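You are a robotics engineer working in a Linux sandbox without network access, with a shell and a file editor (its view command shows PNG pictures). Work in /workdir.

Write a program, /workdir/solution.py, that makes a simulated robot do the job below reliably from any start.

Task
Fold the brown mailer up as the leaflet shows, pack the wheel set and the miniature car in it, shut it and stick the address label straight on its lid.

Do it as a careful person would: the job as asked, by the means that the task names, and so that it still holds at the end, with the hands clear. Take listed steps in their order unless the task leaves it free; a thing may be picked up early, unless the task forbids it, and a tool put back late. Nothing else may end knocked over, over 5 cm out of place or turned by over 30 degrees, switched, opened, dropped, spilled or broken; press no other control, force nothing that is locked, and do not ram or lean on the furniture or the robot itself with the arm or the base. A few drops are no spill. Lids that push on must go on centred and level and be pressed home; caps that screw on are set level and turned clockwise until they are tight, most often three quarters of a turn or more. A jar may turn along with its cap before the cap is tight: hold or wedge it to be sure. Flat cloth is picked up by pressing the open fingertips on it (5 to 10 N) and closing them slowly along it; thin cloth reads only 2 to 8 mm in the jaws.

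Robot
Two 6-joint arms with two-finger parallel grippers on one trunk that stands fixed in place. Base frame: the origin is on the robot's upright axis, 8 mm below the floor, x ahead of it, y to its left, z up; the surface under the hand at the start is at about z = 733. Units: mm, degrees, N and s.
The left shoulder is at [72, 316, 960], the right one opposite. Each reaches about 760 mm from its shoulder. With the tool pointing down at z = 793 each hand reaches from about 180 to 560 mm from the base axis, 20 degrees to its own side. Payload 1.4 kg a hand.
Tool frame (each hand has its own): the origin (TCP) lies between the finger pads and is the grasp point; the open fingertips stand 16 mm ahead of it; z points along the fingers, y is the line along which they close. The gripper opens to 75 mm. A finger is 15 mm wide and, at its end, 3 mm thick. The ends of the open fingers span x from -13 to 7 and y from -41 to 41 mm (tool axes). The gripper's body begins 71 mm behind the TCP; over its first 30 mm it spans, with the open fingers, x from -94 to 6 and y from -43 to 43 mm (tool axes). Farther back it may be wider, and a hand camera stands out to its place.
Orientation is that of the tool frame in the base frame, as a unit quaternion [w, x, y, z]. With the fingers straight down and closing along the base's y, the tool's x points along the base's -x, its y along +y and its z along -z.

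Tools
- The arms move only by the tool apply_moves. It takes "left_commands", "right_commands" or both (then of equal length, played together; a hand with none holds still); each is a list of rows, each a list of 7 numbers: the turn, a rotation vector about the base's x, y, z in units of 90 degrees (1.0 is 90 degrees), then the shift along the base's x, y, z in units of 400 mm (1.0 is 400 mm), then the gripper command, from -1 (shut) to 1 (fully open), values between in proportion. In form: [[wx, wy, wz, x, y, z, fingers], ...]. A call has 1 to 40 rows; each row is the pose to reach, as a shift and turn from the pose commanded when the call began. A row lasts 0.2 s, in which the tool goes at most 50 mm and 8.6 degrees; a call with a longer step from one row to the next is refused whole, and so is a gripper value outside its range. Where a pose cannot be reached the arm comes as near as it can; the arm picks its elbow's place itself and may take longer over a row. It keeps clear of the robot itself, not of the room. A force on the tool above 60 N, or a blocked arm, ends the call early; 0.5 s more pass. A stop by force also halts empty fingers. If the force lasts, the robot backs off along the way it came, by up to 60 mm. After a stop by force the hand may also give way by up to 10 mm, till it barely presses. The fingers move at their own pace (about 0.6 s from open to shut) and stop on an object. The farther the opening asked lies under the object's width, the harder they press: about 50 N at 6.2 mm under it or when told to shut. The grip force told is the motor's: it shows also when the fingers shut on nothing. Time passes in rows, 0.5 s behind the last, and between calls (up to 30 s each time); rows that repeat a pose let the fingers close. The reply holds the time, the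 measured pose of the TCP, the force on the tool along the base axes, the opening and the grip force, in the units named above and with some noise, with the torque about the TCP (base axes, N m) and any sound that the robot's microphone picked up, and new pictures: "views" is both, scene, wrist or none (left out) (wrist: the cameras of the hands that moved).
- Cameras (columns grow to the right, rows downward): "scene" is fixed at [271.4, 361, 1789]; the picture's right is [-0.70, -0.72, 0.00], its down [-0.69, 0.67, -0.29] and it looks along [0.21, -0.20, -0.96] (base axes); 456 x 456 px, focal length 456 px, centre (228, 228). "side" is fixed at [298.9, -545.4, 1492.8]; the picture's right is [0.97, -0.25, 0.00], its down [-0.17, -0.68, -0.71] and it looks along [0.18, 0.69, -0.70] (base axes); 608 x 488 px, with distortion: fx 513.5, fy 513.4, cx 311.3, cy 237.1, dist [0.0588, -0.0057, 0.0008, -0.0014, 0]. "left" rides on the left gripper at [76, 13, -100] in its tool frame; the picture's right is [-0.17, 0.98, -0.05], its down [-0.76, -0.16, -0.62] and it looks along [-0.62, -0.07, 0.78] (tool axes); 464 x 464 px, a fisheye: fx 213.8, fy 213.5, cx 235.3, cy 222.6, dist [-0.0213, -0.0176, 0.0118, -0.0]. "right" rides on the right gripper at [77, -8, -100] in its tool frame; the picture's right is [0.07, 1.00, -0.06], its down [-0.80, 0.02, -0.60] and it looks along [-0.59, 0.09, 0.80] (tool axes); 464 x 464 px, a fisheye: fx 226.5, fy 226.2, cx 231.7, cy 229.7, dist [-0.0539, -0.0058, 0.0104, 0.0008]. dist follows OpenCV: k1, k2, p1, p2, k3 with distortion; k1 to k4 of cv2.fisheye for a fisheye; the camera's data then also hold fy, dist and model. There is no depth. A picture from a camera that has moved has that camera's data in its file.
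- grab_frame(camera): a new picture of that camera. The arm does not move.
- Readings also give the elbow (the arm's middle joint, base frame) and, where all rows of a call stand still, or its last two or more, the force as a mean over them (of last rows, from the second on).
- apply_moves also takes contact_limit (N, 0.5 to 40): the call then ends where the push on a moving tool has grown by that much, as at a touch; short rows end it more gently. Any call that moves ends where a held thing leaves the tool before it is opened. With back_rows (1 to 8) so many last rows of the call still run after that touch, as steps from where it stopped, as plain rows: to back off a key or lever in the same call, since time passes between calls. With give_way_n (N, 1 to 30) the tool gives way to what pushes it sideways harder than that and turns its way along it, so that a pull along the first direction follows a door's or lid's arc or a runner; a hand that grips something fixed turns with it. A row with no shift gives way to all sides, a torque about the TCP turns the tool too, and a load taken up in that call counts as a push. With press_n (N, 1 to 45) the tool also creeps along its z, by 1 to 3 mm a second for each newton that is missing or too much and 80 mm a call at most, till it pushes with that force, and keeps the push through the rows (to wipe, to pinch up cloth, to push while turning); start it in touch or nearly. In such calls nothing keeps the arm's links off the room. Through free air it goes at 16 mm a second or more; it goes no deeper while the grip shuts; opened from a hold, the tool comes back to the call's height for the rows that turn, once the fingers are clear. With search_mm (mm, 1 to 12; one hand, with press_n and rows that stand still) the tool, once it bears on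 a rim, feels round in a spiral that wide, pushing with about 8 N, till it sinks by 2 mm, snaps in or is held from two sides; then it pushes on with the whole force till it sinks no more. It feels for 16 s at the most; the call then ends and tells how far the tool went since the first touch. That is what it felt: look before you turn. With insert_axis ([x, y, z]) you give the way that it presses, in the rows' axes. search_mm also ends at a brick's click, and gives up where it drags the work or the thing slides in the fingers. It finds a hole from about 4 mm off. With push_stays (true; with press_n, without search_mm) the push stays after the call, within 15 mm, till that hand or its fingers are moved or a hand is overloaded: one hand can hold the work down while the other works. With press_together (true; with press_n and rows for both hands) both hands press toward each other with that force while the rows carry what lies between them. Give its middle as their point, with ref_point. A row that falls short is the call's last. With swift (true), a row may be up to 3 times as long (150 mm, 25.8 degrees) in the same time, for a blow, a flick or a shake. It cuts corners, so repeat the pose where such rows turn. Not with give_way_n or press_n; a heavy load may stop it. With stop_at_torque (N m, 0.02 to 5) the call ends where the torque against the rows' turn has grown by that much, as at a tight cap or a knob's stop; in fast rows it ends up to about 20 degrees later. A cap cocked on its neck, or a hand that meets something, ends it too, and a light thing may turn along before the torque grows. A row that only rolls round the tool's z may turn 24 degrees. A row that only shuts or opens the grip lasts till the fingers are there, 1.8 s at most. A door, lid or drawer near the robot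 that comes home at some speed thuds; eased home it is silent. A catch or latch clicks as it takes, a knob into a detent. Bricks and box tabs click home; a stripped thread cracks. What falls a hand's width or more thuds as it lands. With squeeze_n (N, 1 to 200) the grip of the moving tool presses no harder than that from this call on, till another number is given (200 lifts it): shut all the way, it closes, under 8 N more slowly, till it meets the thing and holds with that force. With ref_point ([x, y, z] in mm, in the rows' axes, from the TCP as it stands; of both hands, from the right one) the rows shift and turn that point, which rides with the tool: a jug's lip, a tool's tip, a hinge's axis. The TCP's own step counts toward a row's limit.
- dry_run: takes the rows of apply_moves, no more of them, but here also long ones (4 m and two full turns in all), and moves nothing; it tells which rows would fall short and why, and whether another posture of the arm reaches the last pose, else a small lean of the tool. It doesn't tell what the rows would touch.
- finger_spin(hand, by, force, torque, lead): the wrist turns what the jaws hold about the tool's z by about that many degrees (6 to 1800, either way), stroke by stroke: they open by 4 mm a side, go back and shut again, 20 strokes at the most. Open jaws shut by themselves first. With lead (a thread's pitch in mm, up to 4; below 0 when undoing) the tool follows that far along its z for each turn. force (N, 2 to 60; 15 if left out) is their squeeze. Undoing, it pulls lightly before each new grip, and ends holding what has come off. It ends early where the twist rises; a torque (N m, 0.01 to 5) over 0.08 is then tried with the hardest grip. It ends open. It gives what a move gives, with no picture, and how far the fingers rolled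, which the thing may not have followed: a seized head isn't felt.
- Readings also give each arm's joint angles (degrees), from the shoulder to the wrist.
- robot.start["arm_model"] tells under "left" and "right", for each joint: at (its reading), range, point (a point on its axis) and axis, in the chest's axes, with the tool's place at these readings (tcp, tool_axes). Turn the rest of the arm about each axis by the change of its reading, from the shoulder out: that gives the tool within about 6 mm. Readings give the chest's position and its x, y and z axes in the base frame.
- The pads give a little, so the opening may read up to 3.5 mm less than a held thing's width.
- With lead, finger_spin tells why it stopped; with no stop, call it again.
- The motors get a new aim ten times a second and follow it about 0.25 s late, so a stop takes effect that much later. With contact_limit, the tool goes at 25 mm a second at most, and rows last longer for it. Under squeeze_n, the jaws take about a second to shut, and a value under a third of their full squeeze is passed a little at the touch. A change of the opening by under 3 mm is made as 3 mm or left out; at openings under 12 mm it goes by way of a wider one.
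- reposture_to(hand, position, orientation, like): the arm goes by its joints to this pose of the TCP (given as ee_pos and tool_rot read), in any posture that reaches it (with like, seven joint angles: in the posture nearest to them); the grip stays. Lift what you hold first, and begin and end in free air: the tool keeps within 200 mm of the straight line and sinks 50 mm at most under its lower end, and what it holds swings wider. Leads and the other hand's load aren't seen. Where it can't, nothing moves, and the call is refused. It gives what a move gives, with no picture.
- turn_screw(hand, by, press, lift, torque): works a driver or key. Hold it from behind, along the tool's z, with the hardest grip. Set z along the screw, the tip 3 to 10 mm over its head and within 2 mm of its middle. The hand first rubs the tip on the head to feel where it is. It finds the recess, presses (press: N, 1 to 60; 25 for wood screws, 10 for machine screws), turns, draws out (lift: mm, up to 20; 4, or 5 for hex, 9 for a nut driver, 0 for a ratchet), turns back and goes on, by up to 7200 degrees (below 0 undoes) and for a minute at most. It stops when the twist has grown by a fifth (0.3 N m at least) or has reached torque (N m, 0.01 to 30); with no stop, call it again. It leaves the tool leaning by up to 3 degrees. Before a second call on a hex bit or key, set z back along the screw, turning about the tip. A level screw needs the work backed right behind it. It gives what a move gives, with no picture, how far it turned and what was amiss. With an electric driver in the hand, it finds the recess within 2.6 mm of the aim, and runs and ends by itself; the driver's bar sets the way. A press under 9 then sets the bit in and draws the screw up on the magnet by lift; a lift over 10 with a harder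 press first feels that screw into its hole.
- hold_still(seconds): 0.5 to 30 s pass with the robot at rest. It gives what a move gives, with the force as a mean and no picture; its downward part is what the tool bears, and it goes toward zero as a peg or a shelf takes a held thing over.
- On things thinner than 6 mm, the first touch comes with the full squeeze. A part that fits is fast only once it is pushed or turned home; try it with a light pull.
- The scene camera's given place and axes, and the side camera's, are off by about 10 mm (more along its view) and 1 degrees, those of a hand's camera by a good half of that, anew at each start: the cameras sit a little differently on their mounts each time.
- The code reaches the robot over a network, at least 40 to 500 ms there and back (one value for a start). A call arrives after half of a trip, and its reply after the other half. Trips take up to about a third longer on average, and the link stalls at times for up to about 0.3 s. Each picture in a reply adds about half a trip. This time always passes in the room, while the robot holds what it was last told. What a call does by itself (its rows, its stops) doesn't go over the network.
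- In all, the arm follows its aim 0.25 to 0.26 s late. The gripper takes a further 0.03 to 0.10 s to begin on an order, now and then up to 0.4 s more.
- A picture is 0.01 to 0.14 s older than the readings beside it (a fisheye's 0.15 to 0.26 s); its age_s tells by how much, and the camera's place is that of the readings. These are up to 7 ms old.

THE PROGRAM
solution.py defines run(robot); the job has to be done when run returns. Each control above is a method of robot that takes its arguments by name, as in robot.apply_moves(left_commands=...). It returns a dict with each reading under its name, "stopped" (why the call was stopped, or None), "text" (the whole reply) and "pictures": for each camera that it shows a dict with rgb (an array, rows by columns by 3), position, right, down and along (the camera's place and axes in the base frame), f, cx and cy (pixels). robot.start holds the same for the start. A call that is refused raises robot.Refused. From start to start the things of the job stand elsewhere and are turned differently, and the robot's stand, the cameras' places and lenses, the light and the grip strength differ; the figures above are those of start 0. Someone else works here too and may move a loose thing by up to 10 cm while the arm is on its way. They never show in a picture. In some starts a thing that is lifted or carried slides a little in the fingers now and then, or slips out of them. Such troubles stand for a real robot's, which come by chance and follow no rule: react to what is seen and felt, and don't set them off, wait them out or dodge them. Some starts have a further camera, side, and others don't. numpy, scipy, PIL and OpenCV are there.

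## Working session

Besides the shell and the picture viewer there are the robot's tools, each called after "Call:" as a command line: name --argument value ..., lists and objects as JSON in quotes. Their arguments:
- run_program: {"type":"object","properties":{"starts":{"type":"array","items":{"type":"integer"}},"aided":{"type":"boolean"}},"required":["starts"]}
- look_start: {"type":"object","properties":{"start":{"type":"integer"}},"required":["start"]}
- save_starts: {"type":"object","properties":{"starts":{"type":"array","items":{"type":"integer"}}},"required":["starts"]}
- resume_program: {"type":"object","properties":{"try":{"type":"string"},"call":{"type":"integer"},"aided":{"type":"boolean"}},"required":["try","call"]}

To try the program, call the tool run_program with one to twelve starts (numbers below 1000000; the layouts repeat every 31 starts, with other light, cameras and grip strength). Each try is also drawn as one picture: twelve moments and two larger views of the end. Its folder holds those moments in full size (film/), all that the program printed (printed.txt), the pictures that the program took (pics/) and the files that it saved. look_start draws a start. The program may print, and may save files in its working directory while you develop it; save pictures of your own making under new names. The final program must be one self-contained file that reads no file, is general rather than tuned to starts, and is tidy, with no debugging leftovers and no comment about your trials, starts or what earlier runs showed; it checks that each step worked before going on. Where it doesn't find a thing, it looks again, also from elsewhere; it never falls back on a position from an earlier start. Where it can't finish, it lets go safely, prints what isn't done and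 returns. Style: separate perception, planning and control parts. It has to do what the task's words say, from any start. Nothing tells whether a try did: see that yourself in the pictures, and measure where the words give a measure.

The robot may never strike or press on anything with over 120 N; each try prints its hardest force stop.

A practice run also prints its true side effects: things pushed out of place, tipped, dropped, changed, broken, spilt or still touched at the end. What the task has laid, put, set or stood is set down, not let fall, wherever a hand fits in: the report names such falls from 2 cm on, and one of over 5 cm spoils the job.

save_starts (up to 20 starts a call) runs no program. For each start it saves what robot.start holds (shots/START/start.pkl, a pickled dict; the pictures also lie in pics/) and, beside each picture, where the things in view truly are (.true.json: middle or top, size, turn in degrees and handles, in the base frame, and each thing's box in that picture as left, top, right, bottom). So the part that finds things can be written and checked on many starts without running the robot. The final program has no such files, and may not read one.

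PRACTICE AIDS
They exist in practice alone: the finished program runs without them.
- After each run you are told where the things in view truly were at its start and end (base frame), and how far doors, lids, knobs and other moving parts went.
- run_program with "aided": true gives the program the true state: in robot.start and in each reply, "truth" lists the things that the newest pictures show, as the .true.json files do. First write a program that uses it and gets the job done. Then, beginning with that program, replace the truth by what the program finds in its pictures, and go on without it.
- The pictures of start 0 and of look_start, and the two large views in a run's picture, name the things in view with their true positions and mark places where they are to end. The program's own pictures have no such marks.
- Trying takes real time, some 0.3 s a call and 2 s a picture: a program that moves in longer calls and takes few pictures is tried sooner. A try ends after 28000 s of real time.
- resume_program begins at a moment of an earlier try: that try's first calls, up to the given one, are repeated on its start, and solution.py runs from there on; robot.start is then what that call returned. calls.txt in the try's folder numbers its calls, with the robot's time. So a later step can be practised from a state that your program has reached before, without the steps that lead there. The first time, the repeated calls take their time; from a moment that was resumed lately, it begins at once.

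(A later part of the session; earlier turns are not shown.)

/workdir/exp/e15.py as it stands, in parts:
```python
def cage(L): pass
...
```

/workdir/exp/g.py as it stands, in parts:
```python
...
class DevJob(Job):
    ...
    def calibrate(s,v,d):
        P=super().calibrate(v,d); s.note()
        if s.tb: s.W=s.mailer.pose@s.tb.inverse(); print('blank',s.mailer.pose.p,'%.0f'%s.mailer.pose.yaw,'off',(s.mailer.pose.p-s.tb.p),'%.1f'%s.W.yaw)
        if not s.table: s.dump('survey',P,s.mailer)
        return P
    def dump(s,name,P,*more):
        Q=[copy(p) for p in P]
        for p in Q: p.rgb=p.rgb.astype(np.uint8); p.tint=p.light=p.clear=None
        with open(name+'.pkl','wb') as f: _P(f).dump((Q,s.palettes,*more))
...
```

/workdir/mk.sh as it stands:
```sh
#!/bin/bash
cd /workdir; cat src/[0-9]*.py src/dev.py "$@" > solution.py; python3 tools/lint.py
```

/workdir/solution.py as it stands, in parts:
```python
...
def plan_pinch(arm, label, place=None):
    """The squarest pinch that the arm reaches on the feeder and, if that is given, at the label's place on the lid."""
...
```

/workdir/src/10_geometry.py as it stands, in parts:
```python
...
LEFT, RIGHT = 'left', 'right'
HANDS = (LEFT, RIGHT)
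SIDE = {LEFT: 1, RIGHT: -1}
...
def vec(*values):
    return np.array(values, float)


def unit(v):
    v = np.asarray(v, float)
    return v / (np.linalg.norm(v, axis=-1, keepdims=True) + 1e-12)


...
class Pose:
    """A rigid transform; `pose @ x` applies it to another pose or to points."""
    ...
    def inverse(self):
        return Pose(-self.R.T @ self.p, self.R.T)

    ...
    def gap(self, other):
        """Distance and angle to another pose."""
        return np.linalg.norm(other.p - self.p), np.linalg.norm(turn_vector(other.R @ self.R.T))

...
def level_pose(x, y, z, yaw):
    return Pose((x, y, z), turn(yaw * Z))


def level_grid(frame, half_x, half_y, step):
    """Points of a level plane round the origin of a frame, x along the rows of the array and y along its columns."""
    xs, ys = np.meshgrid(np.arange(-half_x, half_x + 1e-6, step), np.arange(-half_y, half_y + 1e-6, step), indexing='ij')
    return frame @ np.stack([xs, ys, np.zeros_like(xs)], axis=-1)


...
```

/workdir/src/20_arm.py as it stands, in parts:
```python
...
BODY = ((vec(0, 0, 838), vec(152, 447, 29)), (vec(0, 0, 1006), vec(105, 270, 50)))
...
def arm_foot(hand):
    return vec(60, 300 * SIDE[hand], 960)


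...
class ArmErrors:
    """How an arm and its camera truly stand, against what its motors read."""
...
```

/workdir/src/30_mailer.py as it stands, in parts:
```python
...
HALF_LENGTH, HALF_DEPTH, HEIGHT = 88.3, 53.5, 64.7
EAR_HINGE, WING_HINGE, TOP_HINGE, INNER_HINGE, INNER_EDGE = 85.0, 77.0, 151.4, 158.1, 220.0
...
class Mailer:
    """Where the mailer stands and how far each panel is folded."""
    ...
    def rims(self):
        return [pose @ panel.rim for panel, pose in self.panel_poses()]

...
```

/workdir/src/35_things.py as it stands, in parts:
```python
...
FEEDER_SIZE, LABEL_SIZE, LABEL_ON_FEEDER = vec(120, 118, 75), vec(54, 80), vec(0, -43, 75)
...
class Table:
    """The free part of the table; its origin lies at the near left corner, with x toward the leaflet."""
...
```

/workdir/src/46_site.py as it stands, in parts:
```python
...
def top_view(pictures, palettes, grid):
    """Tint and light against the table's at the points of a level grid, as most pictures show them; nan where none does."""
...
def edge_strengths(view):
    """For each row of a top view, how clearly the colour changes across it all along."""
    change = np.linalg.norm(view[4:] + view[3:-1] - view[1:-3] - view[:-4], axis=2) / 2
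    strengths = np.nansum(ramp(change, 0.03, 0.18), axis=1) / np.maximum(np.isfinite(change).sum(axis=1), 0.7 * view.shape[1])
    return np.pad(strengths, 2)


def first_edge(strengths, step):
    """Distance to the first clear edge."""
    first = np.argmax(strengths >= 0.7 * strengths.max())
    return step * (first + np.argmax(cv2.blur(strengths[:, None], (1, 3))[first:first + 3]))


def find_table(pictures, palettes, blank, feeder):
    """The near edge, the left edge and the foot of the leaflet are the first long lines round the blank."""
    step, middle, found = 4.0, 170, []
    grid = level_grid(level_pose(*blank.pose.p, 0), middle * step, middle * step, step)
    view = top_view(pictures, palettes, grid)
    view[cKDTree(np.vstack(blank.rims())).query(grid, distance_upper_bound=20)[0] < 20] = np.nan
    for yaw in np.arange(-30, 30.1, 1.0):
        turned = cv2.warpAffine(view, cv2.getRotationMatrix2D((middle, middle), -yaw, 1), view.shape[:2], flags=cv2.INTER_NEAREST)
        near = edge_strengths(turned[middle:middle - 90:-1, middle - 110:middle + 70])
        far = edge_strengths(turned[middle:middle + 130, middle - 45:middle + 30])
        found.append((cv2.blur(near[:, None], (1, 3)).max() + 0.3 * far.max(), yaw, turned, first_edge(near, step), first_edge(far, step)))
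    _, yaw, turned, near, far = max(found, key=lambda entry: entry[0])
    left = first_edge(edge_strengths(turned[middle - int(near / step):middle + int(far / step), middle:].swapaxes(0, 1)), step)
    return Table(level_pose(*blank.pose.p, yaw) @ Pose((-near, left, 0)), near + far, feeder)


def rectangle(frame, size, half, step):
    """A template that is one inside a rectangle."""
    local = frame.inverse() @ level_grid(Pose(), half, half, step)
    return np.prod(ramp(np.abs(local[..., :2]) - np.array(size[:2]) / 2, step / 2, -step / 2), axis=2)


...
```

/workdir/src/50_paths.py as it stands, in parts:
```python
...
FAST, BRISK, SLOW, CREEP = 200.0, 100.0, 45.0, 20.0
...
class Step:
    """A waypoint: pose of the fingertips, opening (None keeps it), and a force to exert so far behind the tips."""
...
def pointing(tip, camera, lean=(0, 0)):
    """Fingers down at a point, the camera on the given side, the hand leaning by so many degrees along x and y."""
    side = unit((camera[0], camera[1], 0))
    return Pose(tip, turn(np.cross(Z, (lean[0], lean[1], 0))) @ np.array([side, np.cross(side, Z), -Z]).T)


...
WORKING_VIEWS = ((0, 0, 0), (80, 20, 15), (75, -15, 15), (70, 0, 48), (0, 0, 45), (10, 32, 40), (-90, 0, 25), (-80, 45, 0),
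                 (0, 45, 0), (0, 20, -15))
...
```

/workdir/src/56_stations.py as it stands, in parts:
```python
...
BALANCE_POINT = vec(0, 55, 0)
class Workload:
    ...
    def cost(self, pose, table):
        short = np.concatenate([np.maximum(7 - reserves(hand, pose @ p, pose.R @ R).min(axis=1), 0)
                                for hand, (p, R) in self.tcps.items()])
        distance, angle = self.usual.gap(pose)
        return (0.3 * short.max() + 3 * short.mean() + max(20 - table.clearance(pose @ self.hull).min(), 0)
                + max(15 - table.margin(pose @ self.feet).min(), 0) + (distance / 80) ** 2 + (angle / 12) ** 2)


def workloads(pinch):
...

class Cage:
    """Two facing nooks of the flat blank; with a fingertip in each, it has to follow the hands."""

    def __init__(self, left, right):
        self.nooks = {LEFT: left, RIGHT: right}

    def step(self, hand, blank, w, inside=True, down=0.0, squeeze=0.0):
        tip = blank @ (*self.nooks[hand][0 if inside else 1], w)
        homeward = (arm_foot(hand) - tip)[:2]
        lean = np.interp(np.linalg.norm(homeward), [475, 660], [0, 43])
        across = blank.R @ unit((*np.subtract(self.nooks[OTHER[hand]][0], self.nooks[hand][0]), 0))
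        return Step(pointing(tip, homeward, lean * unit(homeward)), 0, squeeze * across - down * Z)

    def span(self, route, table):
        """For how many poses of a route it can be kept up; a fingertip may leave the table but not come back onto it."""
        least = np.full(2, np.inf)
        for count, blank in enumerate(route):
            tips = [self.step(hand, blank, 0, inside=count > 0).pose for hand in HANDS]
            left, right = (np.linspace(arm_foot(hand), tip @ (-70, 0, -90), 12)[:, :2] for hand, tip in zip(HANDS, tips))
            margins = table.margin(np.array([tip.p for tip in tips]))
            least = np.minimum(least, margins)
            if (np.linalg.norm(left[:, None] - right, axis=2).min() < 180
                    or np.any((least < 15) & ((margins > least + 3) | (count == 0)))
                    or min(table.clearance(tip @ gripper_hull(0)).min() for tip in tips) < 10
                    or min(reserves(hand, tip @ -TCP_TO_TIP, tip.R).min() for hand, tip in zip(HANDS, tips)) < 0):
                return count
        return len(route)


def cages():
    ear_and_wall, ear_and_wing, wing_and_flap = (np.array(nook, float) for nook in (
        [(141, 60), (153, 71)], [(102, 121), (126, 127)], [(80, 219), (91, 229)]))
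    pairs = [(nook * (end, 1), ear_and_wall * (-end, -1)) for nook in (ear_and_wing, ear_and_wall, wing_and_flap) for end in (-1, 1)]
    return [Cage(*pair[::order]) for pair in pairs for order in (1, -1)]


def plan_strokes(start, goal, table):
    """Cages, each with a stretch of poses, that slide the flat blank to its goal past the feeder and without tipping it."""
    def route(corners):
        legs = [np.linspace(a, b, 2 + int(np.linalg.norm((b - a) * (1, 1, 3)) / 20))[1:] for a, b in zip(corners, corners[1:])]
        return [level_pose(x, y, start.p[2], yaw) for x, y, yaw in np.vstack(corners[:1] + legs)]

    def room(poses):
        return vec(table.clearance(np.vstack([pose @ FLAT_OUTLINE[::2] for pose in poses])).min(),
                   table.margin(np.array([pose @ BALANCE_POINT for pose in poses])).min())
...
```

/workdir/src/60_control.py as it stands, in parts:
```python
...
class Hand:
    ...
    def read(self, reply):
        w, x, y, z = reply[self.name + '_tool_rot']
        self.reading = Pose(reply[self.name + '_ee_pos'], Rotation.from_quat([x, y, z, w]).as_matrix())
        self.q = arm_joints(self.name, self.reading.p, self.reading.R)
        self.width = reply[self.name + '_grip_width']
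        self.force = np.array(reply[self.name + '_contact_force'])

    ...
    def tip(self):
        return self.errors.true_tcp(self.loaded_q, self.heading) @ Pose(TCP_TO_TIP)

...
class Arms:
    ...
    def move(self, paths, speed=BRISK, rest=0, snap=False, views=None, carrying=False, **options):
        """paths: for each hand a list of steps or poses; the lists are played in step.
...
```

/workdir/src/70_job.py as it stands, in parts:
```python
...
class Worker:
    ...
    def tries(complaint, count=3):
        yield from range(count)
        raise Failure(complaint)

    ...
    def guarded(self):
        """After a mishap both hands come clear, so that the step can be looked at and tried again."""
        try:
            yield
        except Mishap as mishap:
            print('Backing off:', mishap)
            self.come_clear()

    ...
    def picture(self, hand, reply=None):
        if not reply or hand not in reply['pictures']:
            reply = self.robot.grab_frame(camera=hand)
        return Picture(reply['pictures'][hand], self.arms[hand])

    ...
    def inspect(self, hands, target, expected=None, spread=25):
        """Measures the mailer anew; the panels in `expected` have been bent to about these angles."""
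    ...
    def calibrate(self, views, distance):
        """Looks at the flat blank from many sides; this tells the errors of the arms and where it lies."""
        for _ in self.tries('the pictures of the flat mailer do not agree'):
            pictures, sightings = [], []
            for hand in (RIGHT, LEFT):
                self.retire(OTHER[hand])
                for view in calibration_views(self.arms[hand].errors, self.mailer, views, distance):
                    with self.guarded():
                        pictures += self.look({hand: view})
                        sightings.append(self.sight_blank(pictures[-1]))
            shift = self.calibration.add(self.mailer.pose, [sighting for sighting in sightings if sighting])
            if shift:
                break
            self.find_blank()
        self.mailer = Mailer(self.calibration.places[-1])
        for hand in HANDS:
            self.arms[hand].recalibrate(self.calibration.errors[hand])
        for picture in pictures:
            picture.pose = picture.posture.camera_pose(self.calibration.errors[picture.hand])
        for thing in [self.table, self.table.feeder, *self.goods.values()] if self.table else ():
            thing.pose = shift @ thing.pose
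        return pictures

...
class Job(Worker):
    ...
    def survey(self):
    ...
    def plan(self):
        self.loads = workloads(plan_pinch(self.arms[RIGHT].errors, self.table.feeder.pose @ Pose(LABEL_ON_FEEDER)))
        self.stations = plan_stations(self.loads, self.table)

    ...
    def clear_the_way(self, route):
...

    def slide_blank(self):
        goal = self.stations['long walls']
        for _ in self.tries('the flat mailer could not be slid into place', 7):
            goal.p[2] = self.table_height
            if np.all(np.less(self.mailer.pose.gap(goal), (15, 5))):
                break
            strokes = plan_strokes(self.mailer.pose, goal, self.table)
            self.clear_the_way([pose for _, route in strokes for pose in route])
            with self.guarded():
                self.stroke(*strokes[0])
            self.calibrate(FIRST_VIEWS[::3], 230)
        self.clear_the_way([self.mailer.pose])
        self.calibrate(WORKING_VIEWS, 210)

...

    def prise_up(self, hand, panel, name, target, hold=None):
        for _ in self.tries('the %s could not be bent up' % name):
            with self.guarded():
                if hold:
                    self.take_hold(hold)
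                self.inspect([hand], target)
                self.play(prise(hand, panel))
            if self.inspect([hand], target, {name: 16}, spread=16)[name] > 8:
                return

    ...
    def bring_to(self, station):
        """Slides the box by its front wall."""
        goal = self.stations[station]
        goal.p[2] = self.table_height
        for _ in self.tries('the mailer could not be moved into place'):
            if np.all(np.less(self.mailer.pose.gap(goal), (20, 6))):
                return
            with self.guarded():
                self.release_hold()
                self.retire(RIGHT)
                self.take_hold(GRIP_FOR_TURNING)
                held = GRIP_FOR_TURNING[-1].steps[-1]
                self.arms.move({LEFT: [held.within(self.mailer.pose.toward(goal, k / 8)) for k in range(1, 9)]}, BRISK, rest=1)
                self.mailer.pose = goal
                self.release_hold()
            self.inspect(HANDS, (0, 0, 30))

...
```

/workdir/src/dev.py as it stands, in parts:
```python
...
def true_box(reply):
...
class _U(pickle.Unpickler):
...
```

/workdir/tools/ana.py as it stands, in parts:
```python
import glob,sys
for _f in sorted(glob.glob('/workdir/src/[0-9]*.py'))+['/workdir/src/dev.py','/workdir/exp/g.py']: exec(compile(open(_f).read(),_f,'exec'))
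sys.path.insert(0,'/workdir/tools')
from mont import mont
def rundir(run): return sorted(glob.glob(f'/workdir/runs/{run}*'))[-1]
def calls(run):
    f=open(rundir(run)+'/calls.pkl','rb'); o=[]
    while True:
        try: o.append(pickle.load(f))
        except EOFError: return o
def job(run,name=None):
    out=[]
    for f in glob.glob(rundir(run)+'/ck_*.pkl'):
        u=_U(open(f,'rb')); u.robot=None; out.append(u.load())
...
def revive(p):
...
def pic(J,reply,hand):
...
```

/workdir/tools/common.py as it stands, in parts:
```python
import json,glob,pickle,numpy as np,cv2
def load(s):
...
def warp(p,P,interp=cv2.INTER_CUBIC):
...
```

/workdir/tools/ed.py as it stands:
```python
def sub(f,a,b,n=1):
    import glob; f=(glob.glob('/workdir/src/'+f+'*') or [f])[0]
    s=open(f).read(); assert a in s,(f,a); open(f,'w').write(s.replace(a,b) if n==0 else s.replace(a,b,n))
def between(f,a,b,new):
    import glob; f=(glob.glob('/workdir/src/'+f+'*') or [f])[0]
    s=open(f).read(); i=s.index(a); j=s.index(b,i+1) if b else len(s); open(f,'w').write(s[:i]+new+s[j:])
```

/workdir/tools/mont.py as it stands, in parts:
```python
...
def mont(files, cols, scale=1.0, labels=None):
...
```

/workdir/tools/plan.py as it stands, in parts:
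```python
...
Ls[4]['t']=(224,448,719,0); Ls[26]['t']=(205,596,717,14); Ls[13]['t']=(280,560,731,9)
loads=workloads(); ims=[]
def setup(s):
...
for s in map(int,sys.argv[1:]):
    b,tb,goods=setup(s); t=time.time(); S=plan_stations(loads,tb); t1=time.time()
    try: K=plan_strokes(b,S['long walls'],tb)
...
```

```bash
cd /workdir && cat > /tmp/a.py <<'E'
exec(open('tools/ana.py').read())
for run,rng in (('074_start0',range(45,53)),('074_start16',list(range(45,53))+list(range(60,68))+list(range(76,83)))):
    J=job(run,'survey'); C=calls(run)
    K=plan_strokes(J.mailer.pose,J.stations['long walls'],J.table)
    for c,r in K: print({h:n[0].tolist() for h,n in c.nooks.items()},[(int(p.p[0]),int(p.p[1]),int(p.yaw)) for p in r[::5]+r[-1:]])
    for k in rng:
        r=C[k][2]; b=true_box(r); o=[]
        for h in HANDS: H=J.arms[h]; H.read(r); o+=[(b.inverse()@J.W.inverse()@H.tip.p).round(),H.force.round()]
        print(k,len(C[k][1].get('left_commands',[])),b.p[:2].round(),round(b.yaw),*o)
E
python3 /tmp/a.py
```

```text
{'left': [102.0, 121.0], 'right': [-141.0, -60.0]} [(437, 134, 115), (405, 125, 86), (381, 115, 56), (392, 105, 27), (400, 100, 10)]
45 16 [445. 130.] 115 [108.  57. 179.] [1. 0. 1.] [-71. 140. 180.] [-1. -1. -0.]
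46 8 [445. 130.] 115 [124. 127.  33.] [1. 0. 0.] [-154.  -68.   32.] [1. 1. 1.]
47 7 [445. 130.] 115 [126. 129.  -2.] [0. 0. 3.] [-154.  -67.   -2.] [-1.  0.  6.]
48 8 [449. 128.] 114 [ 98. 119.  -0.] [-0. -0.  0.] [-143.  -63.   -1.] [4. 0. 2.]
49 40 [541. 244.] 125 [ 93. 118.  -0.] [-1.  2. -0.] [-89. 323.  -2.] [2. 0. 2.]
50 14 [609. 228.] 127 [ 91. 120.  -0.] [-4.  2.  1.] [ 27. 382.  -2.] [ 0. -1.  0.]
51 6 [645. 232.] 125 [ 92. 117.   8.] [-2. -0. -1.] [ 23. 443.  12.] [ 0. -0. -0.]
52 3 [643. 229.] 125 [ 88. 102. 118.] [ 0. -0. -0.] [ 28. 439. 119.] [ 1. -0. -1.]
{'left': [-141.0, -60.0], 'right': [80.0, 219.0]} [(335, -96, -106), (355, -57, -82), (359, -52, -75)]
{'left': [-102.0, 121.0], 'right': [141.0, -60.0]} [(359, -52, -75), (381, -26, -45), (402, 0, -14), (420, 20, 10)]
45 13 [341. -96.] -107 [-78. -19. 180.] [1. 0. 2.] [107.  36. 180.] [-1. -0.  0.]
46 10 [341. -96.] -107 [-152.  -71.   31.] [ 1. -1.  0.] [ 93. 230.  32.] [-5. -1.  1.]
47 7 [341. -96.] -107 [-152.  -72.   -2.] [1. 0. 5.] [ 92. 229.  -2.] [-3.  0.  4.]
48 6 [344. -97.] -108 [-139.  -63.   -2.] [-2.  2.  2.] [ 79. 221.  -1.] [-4. -2.  2.]
49 24 [365. -52.] -78 [-137.  -61.   -1.] [-2.  2.  1.] [ 79. 220.   1.] [-0. -2.  0.]
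50 5 [357. -47.] -78 [-147.  -69.   18.] [-0.  0. -1.] [ 95. 238.  17.] [ 4.  2. -1.]
51 3 [357. -47.] -78 [-146.  -68.  118.] [-0.  1. -1.] [ 95. 239. 115.] [-1. -1. -1.]
52 12 [357. -47.] -78 [-562.   -2.  250.] [-3. -1. -2.] [ 95. 239. 115.] [-1.  0. -1.]
60 12 [357. -47.] -78 [-106.   31.  178.] [ 1. -0.  0.] [ 84. -12. 181.] [-1. -1.  0.]
61 8 [357. -47.] -78 [-125.  127.   31.] [-0.  1.  0.] [152. -71.  31.] [-2.  1.  1.]
62 7 [357. -47.] -78 [-126.  126.   -4.] [-1.  1.  4.] [152. -72.  -1.] [0. 1. 4.]
63 8 [359. -46.] -77 [-102.  116.   -3.] [1. 3. 2.] [138. -60.  -1.] [-0. -1.  0.]
64 40 [417.  14.] 4 [-92. 118.  -1.] [-2.  2.  1.] [142. -56.   3.] [-3. -3.  3.]
65 3 [422.  17.] 8 [-92. 118.  -1.] [ 1. -0.  1.] [140. -57.   2.] [-2. -4.  3.]
66 6 [375.   9.] 1 [-94. 120.  18.] [ 0.  0. -2.] [214. -41.  17.] [-2. -1. -1.]
67 3 [375.   9.] 1 [-93. 120. 120.] [ 1. -1. -0.] [214. -41. 120.] [-5. -3. -0.]
76 14 [375.   9.] 1 [-45. 155. 181.] [ 1. -0. -0.] [-51. -43. 181.] [-0.  1.  0.]
77 10 [375.   9.] 1 [-127.  127.   32.] [0. 0. 1.] [155. -71.  34.] [5. 2. 1.]
78 7 [375.   9.] 1 [-126.  127.   -4.] [0. 0. 1.] [153. -74.  -0.] [-1. -0.  6.]
79 8 [374.   9.] 1 [-107.  121.   -3.] [-2.  0.  2.] [142. -62.   1.] [-2. -2.  1.]
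80 9 [375.  10.] 1 [-105.  122.   -2.] [-8. -0.  3.] [144. -59.  -0.] [-5. -5. 11.]
81 6 [379.  12.] 3 [-93. 117.  20.] [ 0. -0.  0.] [211. -54.  24.] [2. 1. 0.]
82 3 [379.  12.] 3 [-92. 117. 119.] [ 0. -0. -1.] [211. -55. 124.] [2. 1. 0.]
```

View /workdir/runs/074_start0/film.png

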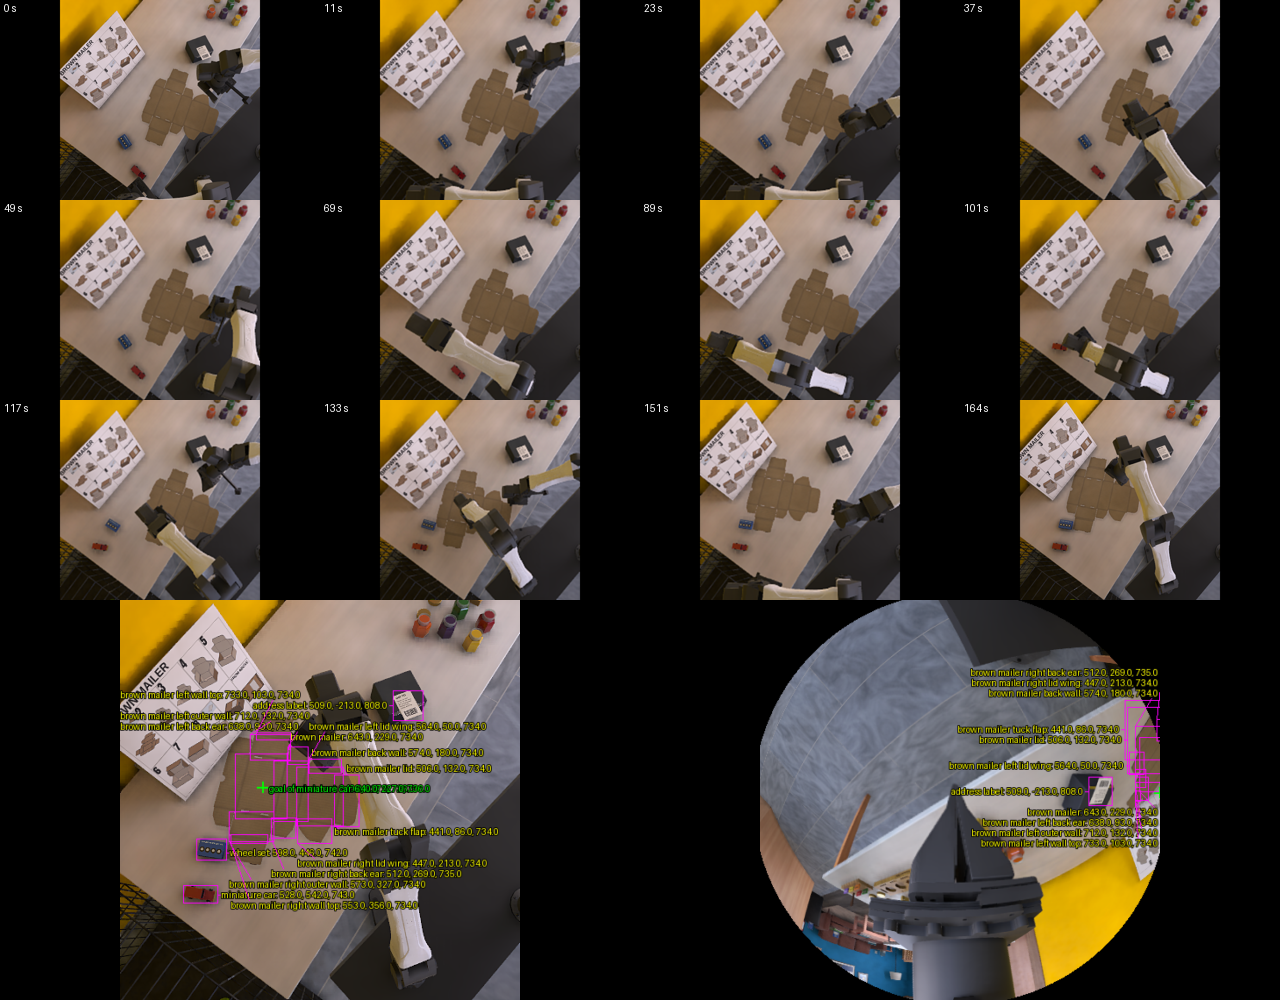

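```bash
cd /workdir && ls runs/*/survey.pkl; cat > tools/ttable.py <<'E'
exec(open('/workdir/tools/ana.py').read())
ims=[]
for run in sys.argv[1:]:
    J=job(run,'survey'); u=_U(open(rundir(run)+'/survey.pkl','rb')); P,pal,blank=u.load(); P=[revive(p) for p in P]; C=calls(run)
    P+=[pic(J,C[k][2],h) for k in range(19,len(C)) for h in HANDS if C[k][2].get('t',1e9)<62 and h in C[k][2]['pictures']][:1]
    t=find_table(P,pal,blank,J.table.feeder); print(run,t.pose.p,t.pose.yaw,t.depth)
    g=level_grid(level_pose(450,50,blank.pose.p[2],0),520,760,4); v=top_view(P,pal,g); v=np.nan_to_num(v,nan=-5)
    G=v[...,2]+(v[...,1]-v[...,0])/3; im=np.clip(170*np.exp(np.dstack([G-v[...,1],G,G+v[...,0]])),0,255).astype(np.uint8).copy()
    px=lambda p:(int((p[1]-g[0,0,1])/4),int((p[0]-g[0,0,0])/4))
    cv2.polylines(im,[np.array([px(t.pose@q) for q in ((0,-1200,0),(0,0,0),(t.depth,0,0),(t.depth,-1200,0))])],False,(0,0,255))
    ims.append(im[::-1,::-1])
cv2.imwrite('/tmp/m.png',mont(ims,4,1,sys.argv[1:]))
E
python3 tools/ttable.py $(ls -d runs/*/survey.pkl | cut -d/ -f2)
```

```text
runs/061_start4/survey.pkl
runs/074_start0/survey.pkl
runs/074_start16/survey.pkl
runs/074_start7/survey.pkl
061_start4 [227.1 449.8 721.4] 0.0 456.0
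074_start0 [177.9 549.9 738.7] 12.0 468.0
074_start16 [108.  399.4 727.5] 0.0 592.0
074_start7 [221.6 576.6 723.4] 12.0 488.0
```

View /tmp/m.png

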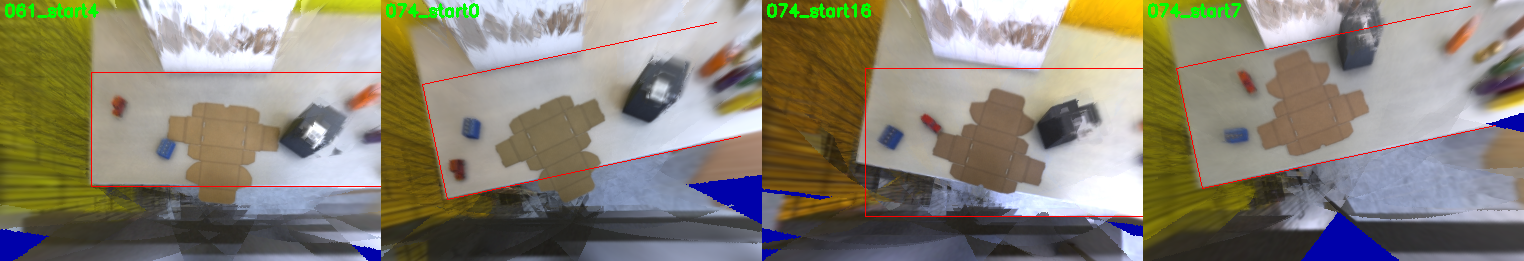

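```bash
cd /workdir && cat > /tmp/e.py <<'E'
exec(open('tools/ed.py').read())
between('46_','    view[cKDTree','def rectangle','''    view[(cKDTree(np.vstack(blank.rims())).query(grid, distance_upper_bound=20)[0] < 20) | (grid[..., 0] < BODY[0][1][0])] = np.nan
    for yaw in np.arange(-30, 30.1, 1.0):
        turned = cv2.warpAffine(view, cv2.getRotationMatrix2D((middle, middle), -yaw, 1), view.shape[:2], flags=cv2.INTER_NEAREST)
        edges = [edge_strengths(strip) for strip in (turned[middle:middle - 90:-1, middle - 110:middle + 100],
                                                     turned[middle:middle + 130, middle - 45:middle + 45],
                                                     turned[middle - 20:middle + 60, middle:].swapaxes(0, 1))]
        found.append((sum(cv2.blur(edge[:, None], (1, 3)).max() for edge in edges), yaw, [first_edge(edge, step) for edge in edges]))
    _, yaw, (near, far, left) = max(found)
    return Table(level_pose(*blank.pose.p, yaw) @ Pose((-near, left, 0)), near + far, feeder)


''')
between('56_','class Cage:','    def span(','''class Cage:
    """Two facing nooks of the flat blank; with a fingertip in each, it has to follow the hands."""

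    def __init__(self, left, right):
        self.nooks = {LEFT: left, RIGHT: right}

    def step(self, hand, blank, w, gap=1.0, down=0.0):
        """The fingertip's edge stays level where the hand has to lean, or it would ride up onto the card."""
        nook = self.nooks[hand]
        homeward = (arm_foot(hand) - blank @ nook) * (1, 1, 0)
        lean = np.interp(np.linalg.norm(homeward), [420, 660], [0, 50])
        axes = pointing(Z, SIDE[hand] * np.cross(Z, homeward), lean * unit(homeward)).R
        tip = nook + np.sign(nook) * (gap + np.abs(blank.R.T @ axes) @ (7, 2.4, 0)) + w * Z
        return Step(Pose(blank @ tip, axes), 0, -down * Z)

''')
sub('56_',"self.step(hand, blank, 0, inside=count > 0)","self.step(hand, blank, 0, 1 if count else 10)")
sub('56_',"tip @ (-70, 0, -90), 12)","tip @ (0, 0, -90), 12)")
sub('56_',"axis=2).min() < 180","axis=2).min() < 200")
between('56_','def cages():','def plan_strokes','''def cages():
    """The pairs of nooks, the safest first."""
    ear_and_wall, ear_and_wing, wing_and_flap = vec(135, HALF_DEPTH, 0), vec(102, 115, 0), vec(WING_HINGE, 210, 0)
    pairs = [(nook * (end, 1, 1), ear_and_wall * (-end, -1, 1)) for nook in (ear_and_wall, wing_and_flap, ear_and_wing) for end in (-1, 1)]
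    return [Cage(*pair[::order]) for pair in pairs for order in (1, -1)]


''')
between('70_','    def slide_blank(self):','    def prise_up(','''    def is_at(self, station):
        """Whether the mailer stands about as well as at a station."""
        load, goal = self.loads[station], self.stations[station]
        goal.p[2] = self.table_height
        return np.all(np.less(self.mailer.pose.gap(goal), (12, 4))) or load.cost(self.mailer.pose, self.table) < load.cost(goal, self.table) + 2

    def slide_blank(self):
        for _ in self.tries('the flat mailer could not be slid into place', 9):
            if self.is_at('long walls'):
                break
            strokes = plan_strokes(self.mailer.pose, self.stations['long walls'], self.table)
            self.clear_the_way([pose for _, route in strokes for pose in route])
            with self.guarded():
                self.stroke(*strokes[0])
            self.inspect(HANDS, BALANCE_POINT)
        self.clear_the_way([self.mailer.pose])
        self.calibrate(WORKING_VIEWS, 210)

    def stroke(self, cage, route):
        def both(speed, *stops, **options):
            return self.arms.move({hand: [cage.step(hand, *stop) for stop in stops] for hand in HANDS}, speed, **options)

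        def strayed(pose):
            return np.any(np.greater(self.mailer.pose.gap(pose), (25, 12)))

        self.inspect(HANDS, BALANCE_POINT)
        if strayed(route[0]):
            return
        pose = self.mailer.pose
        both(FAST, (pose, 100, 10), (pose, 30, 10))
        both(SLOW, (pose, 0, 10), (pose, -3, 10, 3), rest=2)
        both(CREEP, (pose, -3, 1, 1.5), rest=1)
        for start in range(1, len(route), 5):
            poses = route[start:start + 5]
            reply, pose = both(SLOW, *[(pose, -3, 1, 1.5) for pose in poses], rest=2, views='wrist'), poses[-1]
            fit = self.fit([self.picture(hand, reply) for hand in HANDS], Mailer(pose), {})
            self.mailer = fit.mailer if fit.good else Mailer(pose)
            if strayed(pose) or not fit.good:
                break
        both(SLOW, (pose, 2, 3), (pose, 20, 5))
        both(FAST, (pose, 120, 10))

''')
between('70_','        goal = self.stations[station]\n        goal.p[2] = self.table_height\n        for','            with self.guarded','''        goal = self.stations[station]
        for _ in self.tries('the mailer could not be moved into place', 4):
            if self.is_at(station):
                return
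''')
sub('tools/plan.py','loads=workloads(); ','')
sub('tools/plan.py','t=time.time(); S=','t=time.time(); loads=workloads(plan_pinch(ArmErrors(RIGHT),tb.feeder.pose@Pose(LABEL_ON_FEEDER))); S=')
E
python3 /tmp/e.py && ./mk.sh exp/g.py; python3 tools/ttable.py $(ls -d runs/*/survey.pkl | cut -d/ -f2); (python3 tools/plan.py $(seq 0 15) > /tmp/p1 &  python3 tools/plan.py $(seq 16 30) > /tmp/p2; wait; cat /tmp/p1 /tmp/p2 | sed 's/ t [0-9. ]*/ /')
```

```text
061_start4 [227.1 445.8 721.4] 0.0 456.0
074_start0 [177.9 549.9 738.7] 12.0 468.0
074_start16 [306.7 434.5 727.5] -9.0 488.0
074_start7 [221.6 576.6 723.4] 12.0 488.0Traceback (most recent call last):
  File "/workdir/tools/plan.py", line 12, in <module>
    [(lambda g: g and g.lean)(plan_grasp(ArmErrors(LEFT),g,[o for o in goods.values() if o is not g],(30,36,42,48,20,10))) for g in goods.values()])
                              ~~~~~~~~~~^^^^^^^^^^^^^^^^^^^^^^^^^^^^^^^^^^^^^^^^^^^^^^^^^^^^^^^^^^^^^^^^^^^^^^^^^^^^^^^^^
  File "/workdir/src/54_goods.py", line 27, in plan_grasp
    if min(arm.reserves(grasp.pose.shifted(w * Z)).min() for w in (0, 50)) > reserve:
       ^^^^^^^^^^^^^^^^^^^^^^^^^^^^^^^^^^^^^^^^^^^^^^^^^^^^^^^^^^^^^^^^^^^^^^^^^^^^^
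ValueError: The truth value of an array with more than one element is ambiguous. Use a.any() or a.all()
Traceback (most recent call last):
  File "/workdir/tools/plan.py", line 12, in <module>
    [(lambda g: g and g.lean)(plan_grasp(ArmErrors(LEFT),g,[o for o in goods.values() if o is not g],(30,36,42,48,20,10))) for g in goods.values()])
                              ~~~~~~~~~~^^^^^^^^^^^^^^^^^^^^^^^^^^^^^^^^^^^^^^^^^^^^^^^^^^^^^^^^^^^^^^^^^^^^^^^^^^^^^^^^^
  File "/workdir/src/54_goods.py", line 27, in plan_grasp
    if min(arm.reserves(grasp.pose.shifted(w * Z)).min() for w in (0, 50)) > reserve:
       ^^^^^^^^^^^^^^^^^^^^^^^^^^^^^^^^^^^^^^^^^^^^^^^^^^^^^^^^^^^^^^^^^^^^^^^^^^^^^
ValueError: The truth value of an array with more than one element is ambiguous. Use a.any() or a.all()
```

```bash
cd /workdir && sed -i 's/,(30,36,42,48,20,10))/,4)/' tools/plan.py && sed -i "s/^Ls\[4\]/Ls[16]['t']=(307,434,727,-9); Ls[0]['t']=(178,550,735,12); Ls[7]['t']=(221,576,720,12); Ls[4]/" tools/plan.py; export OMP_NUM_THREADS=1; (python3 tools/plan.py $(seq 0 15) > /tmp/p1 &  python3 tools/plan.py $(seq 16 30) > /tmp/p2; wait; cat /tmp/p1 /tmp/p2 | sed 's/ t [0-9. ]*/ /')
```

```text
0 400,80,10:2 420,120,-90:2 420,120,-90:12 400,-60,-100:6 420,100,-90:3 | [18] 64 [30, 30]
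1 380,160,10:32 380,-20,-90:4 380,-100,-90:5 380,0,-90:7 420,100,-90:2 | [10, 12] 6 [30, 30]
2 380,60,10:16 420,60,-80:2 380,140,-90:17 420,80,-90:14 460,160,-80:12 | [23] -44 [30, 30]
3 420,20,10:1 420,20,-90:0 420,20,-90:0 420,20,-90:2 420,100,-90:2 | [7] 53 [30, 36]
4 420,0,10:1 420,40,-90:0 420,40,-90:0 460,0,-90:0 420,100,-90:1 | [7, 8] -1 [30, 30]
5 420,80,10:2 420,0,-90:0 380,100,-80:2 420,-80,-100:2 420,100,-90:1 | [19] 11 [30, 30]
6 420,20,10:1 420,20,-90:0 420,20,-90:0 420,20,-90:2 420,100,-90:2 | [7] 6 [30, 30]
7 420,60,10:1 440,0,-90:0 440,0,-90:0 440,0,-90:0 420,100,-90:1 | [16] 12 [30, 30]
8 420,0,10:1 440,60,-90:1 440,60,-90:1 460,0,-90:0 420,100,-90:1 | [19] 55 [48, 30]
9 380,-20,0:18 380,20,-90:4 380,20,-90:3 420,0,-90:2 460,160,-80:11 | [11, 10] -90 [30, 30]
10 380,0,0:21 420,100,-80:6 420,0,-100:8 400,0,-90:4 420,100,-90:1 | [11] -54 [30, 30]
11 420,0,10:1 420,0,-90:0 420,0,-90:0 420,0,-90:2 420,100,-90:1 | [22] 24 [30, 30]
12 380,0,0:7 380,20,-90:3 380,20,-90:2 420,0,-90:1 420,100,-90:2 | [18] -25 [30, 30]
13 440,140,10:29 440,140,-90:3 440,140,-90:19 420,120,-80:8 420,160,-90:4 | [5, 9] 85 [42, 30]
14 380,60,0:17 420,60,-80:2 380,80,-90:9 420,60,-90:13 460,160,-80:12 | [13, 7] 8 [30, 36]
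15 380,100,10:15 420,80,-80:3 380,-100,-100:17 380,-60,-100:6 420,100,-90:2 | [11] -59 [30, 30]
16 420,20,10:1 420,0,-90:0 400,60,-80:1 440,0,-90:0 460,160,-80:11 | [21] 8 [30, 30]
17 380,0,0:14 380,0,-90:3 380,0,-90:2 420,0,-90:1 420,100,-90:2 | [11] -61 [30, 30]
18 420,80,10:4 440,100,-90:2 440,100,-90:4 420,-80,-100:2 420,100,-90:2 | [17] 52 [36, 30]
19 400,0,10:1 400,20,-90:0 400,20,-90:0 440,0,-90:0 420,100,-90:2 | [6, 10] 7 [30, 30]
20 420,20,10:1 420,0,-90:0 420,0,-90:0 420,0,-90:0 420,100,-90:3 | [11] 44 [30, 30]
21 there is no room to turn the flat mailer
21 420,60,10:2 420,40,-90:0 380,120,-80:3 460,20,-90:1 420,100,-90:3 | [] 999 [30, 30]
22 380,40,0:17 420,60,-80:2 380,140,-90:18 420,20,-90:3 420,100,-90:2 | [9, 13] -58 [30, 30]
23 there is no room to turn the flat mailer
23 400,40,10:2 400,20,-90:0 380,140,-80:5 440,40,-90:4 420,100,-90:1 | [] 999 [30, 30]
24 380,-40,0:18 420,60,-80:4 380,40,-90:3 400,0,-90:2 420,100,-90:3 | [22, 6] 4 [30, 30]
25 420,0,10:1 440,0,-90:0 440,0,-90:0 440,0,-90:0 480,160,-80:11 | [21] 37 [30, 30]
26 440,40,0:4 420,80,-90:1 420,80,-90:3 460,-20,-90:2 420,100,-90:1 | [16, 10] 100 [30, 30]
27 380,0,0:8 380,0,-90:3 380,0,-90:2 420,0,-90:1 420,100,-90:2 | [5, 16] 4 [30, 30]
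28 there is no room to turn the flat mailer
28 380,-60,0:20 400,40,-80:9 380,20,-90:3 400,0,-90:4 420,100,-90:1 | [] 999 [30, 30]
29 420,0,10:1 420,0,-90:0 420,0,-90:0 420,0,-90:2 380,-60,-100:42 | [19] 21 [30, 30]
30 380,60,0:10 380,20,-90:3 380,20,-90:3 420,0,-90:1 420,100,-90:1 | [11, 2] -30 [30, None]
```

```bash
cd /workdir && cat > /tmp/a.py <<'E'
exec(open('/workdir/tools/ana.py').read())
import common
Ls=pickle.load(open('/workdir/layouts.pkl','rb')); ims=[]
for s in range(31):
    d,T=common.load(s); L=Ls[s]; t=Table(level_pose(*L['t']),460,None); step=6
    g=level_grid(level_pose(520,0,L['b'][2],0),400,680,step); im=common.warp(d['pictures']['scene'],g).copy()
    px=lambda p:(int((p[1]-g[0,0,1])/step),int((p[0]-g[0,0,0])/step))
    cv2.polylines(im,[np.array([px(t.pose@q) for q in ((0,-1200,0),(0,0,0),(t.depth,0,0),(t.depth,-1200,0))])],False,(0,0,255))
    ims.append(im[::-1,::-1])
cv2.imwrite('/tmp/m.png',mont(ims,7,1,list(range(31))))
E
python3 /tmp/a.py
```

```text
(no output)
```

View /tmp/m.png

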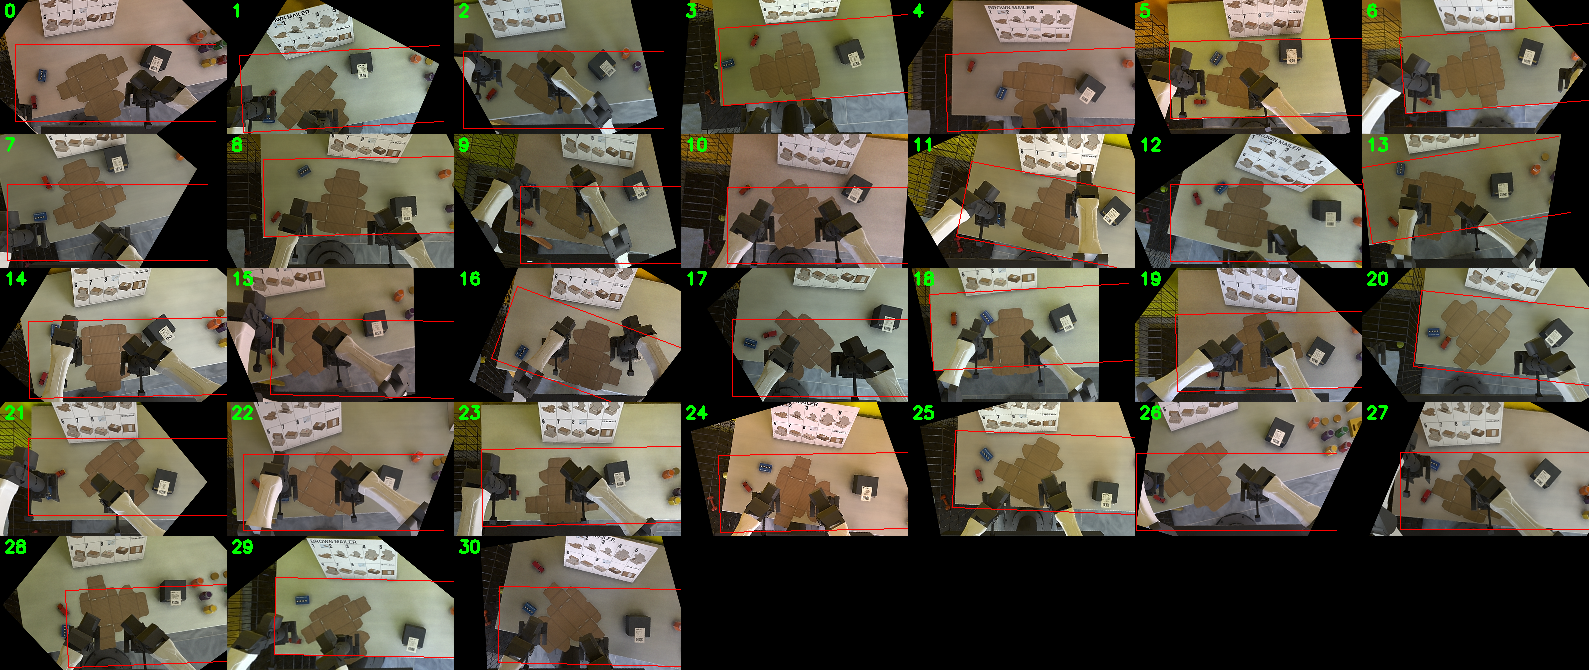

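```bash
cd /workdir && cat > /tmp/a.py <<'E'
exec(open('/workdir/tools/ana.py').read())
import common
Ls=pickle.load(open('/workdir/layouts.pkl','rb')); ims=[]
for s in range(31):
    d,T=common.load(s); L=Ls[s]; best=[]
    def view(g):
        im=common.warp(d['pictures']['scene'],g,cv2.INTER_LINEAR).astype(np.float32)[...,::-1]; l=np.log(im+4); v=np.dstack([l[...,:2]-l[...,1:],l.mean(2)]); v[(im.sum(2)<3)|(g[...,0]<160)]=np.nan; return v
    for yaw in range(-22,23):
        F=level_pose(*L['b'][:3],yaw); v=view(level_grid(F,680,680,4)); m=170
        E=[cv2.blur(edge_strengths(x)[:,None],(1,3))[:,0] for x in (v[m:m-90:-1,m-130:m+100],v[m:m+130,m-70:m+40],v[m-20:m+70,m:].swapaxes(0,1))]
        n,f=np.meshgrid(np.arange(90),np.arange(130),indexing='ij'); S=(E[0][:,None]+E[1][None])*(abs((n+f)*4-470)<40)-0.002*f; i,j=np.unravel_index(S.argmax(),S.shape)
        best.append((S.max()+E[2].max(),yaw,i*4,j*4,first_edge(E[2],4)))
    _,yaw,n,f,l=max(best); P=level_pose(*L['b'][:3],yaw)@Pose((-n,l,0)); L['t']=(*P.p,yaw); t=Table(P,460,None); step=8
    g=level_grid(level_pose(520,0,L['b'][2],0),400,680,step); im=common.warp(d['pictures']['scene'],g).copy()
    px=lambda p:(int((p[1]-g[0,0,1])/step),int((p[0]-g[0,0,0])/step))
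    cv2.polylines(im,[np.array([px(t.pose@q) for q in ((0,-1200,0),(0,0,0),(t.depth,0,0),(t.depth,-1200,0))])],False,(0,0,255))
    ims.append(im[::-1,::-1])
cv2.imwrite('/tmp/m.png',mont(ims,8,1,list(range(31)))); pickle.dump(Ls,open('/workdir/layouts.pkl','wb'))
E
python3 /tmp/a.py; export OMP_NUM_THREADS=1; (python3 tools/plan.py $(seq 0 15) > /tmp/p1 &  python3 tools/plan.py $(seq 16 30) > /tmp/p2; wait; cat /tmp/p1 /tmp/p2 | sed 's/ t [0-9. ]*/ /; s/ [0-9]*,[-0-9]*,-[0-9]*:/ /g')
```

```text
0 400,80,10:2 2 12 6 3 | [18] 64 [30, 30]
1 there is no room to turn the flat mailer
1 440,180,10:51 5 49 24 5 | [] 999 [30, 30]
2 400,80,10:2 0 14 5 12 | [15, 7] 30 [30, 30]
3 420,20,10:1 0 0 2 2 | [7] 54 [30, 36]
4 420,0,10:1 0 0 0 1 | [7, 8] -1 [30, 30]
5 there is no room to turn the flat mailer
5 6 0 2 2 1 | [] 999 [30, 30]
6 420,20,10:1 0 0 2 2 | [7] 5 [30, 30]
7 420,60,10:1 0 0 0 1 | [16] 12 [30, 30]
8 420,0,10:1 1 1 0 1 | [19] 58 [48, 30]
9 400,-20,10:2 0 2 1 11 | [21] 32 [30, 30]
10 420,0,10:1 0 0 1 1 | [13] 39 [30, 30]
11 420,0,10:1 0 0 2 1 | [21] 31 [30, 30]
12 420,40,10:1 0 2 5 2 | [19] 22 [30, 30]
13 440,140,10:29 3 19 8 4 | [5, 9] 85 [42, 30]
14 53 4 9 5 18 | [11, 10] 6 [30, 36]
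15 there is no room to turn the flat mailer
15 14 0 15 3 2 | [] 999 [30, 30]
16 420,20,10:1 0 1 0 11 | [21] 8 [30, 30]
17 440,40,10:2 0 0 0 2 | [9] 121 [30, 30]
18 380,-100,0:47 5 7 3 4 | [14, 12] 24 [36, 30]
19 there is no room to turn the flat mailer
19 380,-100,30:276 234 124 81 116 | [] 999 [30, 30]
20 420,20,10:1 0 0 0 3 | [11] 60 [30, 30]
21 there is no room to turn the flat mailer
21 420,60,10:2 0 3 1 3 | [] 999 [30, 30]
22 400,20,10:15 0 3 1 2 | [21] 29 [30, 30]
23 there is no room to turn the flat mailer
23 380,40,10:4 3 14 4 1 | [] 999 [30, 30]
24 420,20,10:1 0 0 3 3 | [20, 6] 26 [30, 30]
25 420,0,10:1 0 0 0 11 | [13, 9] 49 [30, 30]
26 440,40,0:4 1 3 2 1 | [16, 10] 100 [30, 30]
27 there is no room to turn the flat mailer
27 380,-100,20:171 124 20 4 30 | [] 999 [30, 30]
28 420,0,10:1 0 1 1 1 | [24, 6] 26 [30, 30]
29 400,0,10:1 0 0 2 42 | [19] 33 [30, 30]
30 420,0,10:1 0 0 1 1 | [7] 51 [30, None]
```

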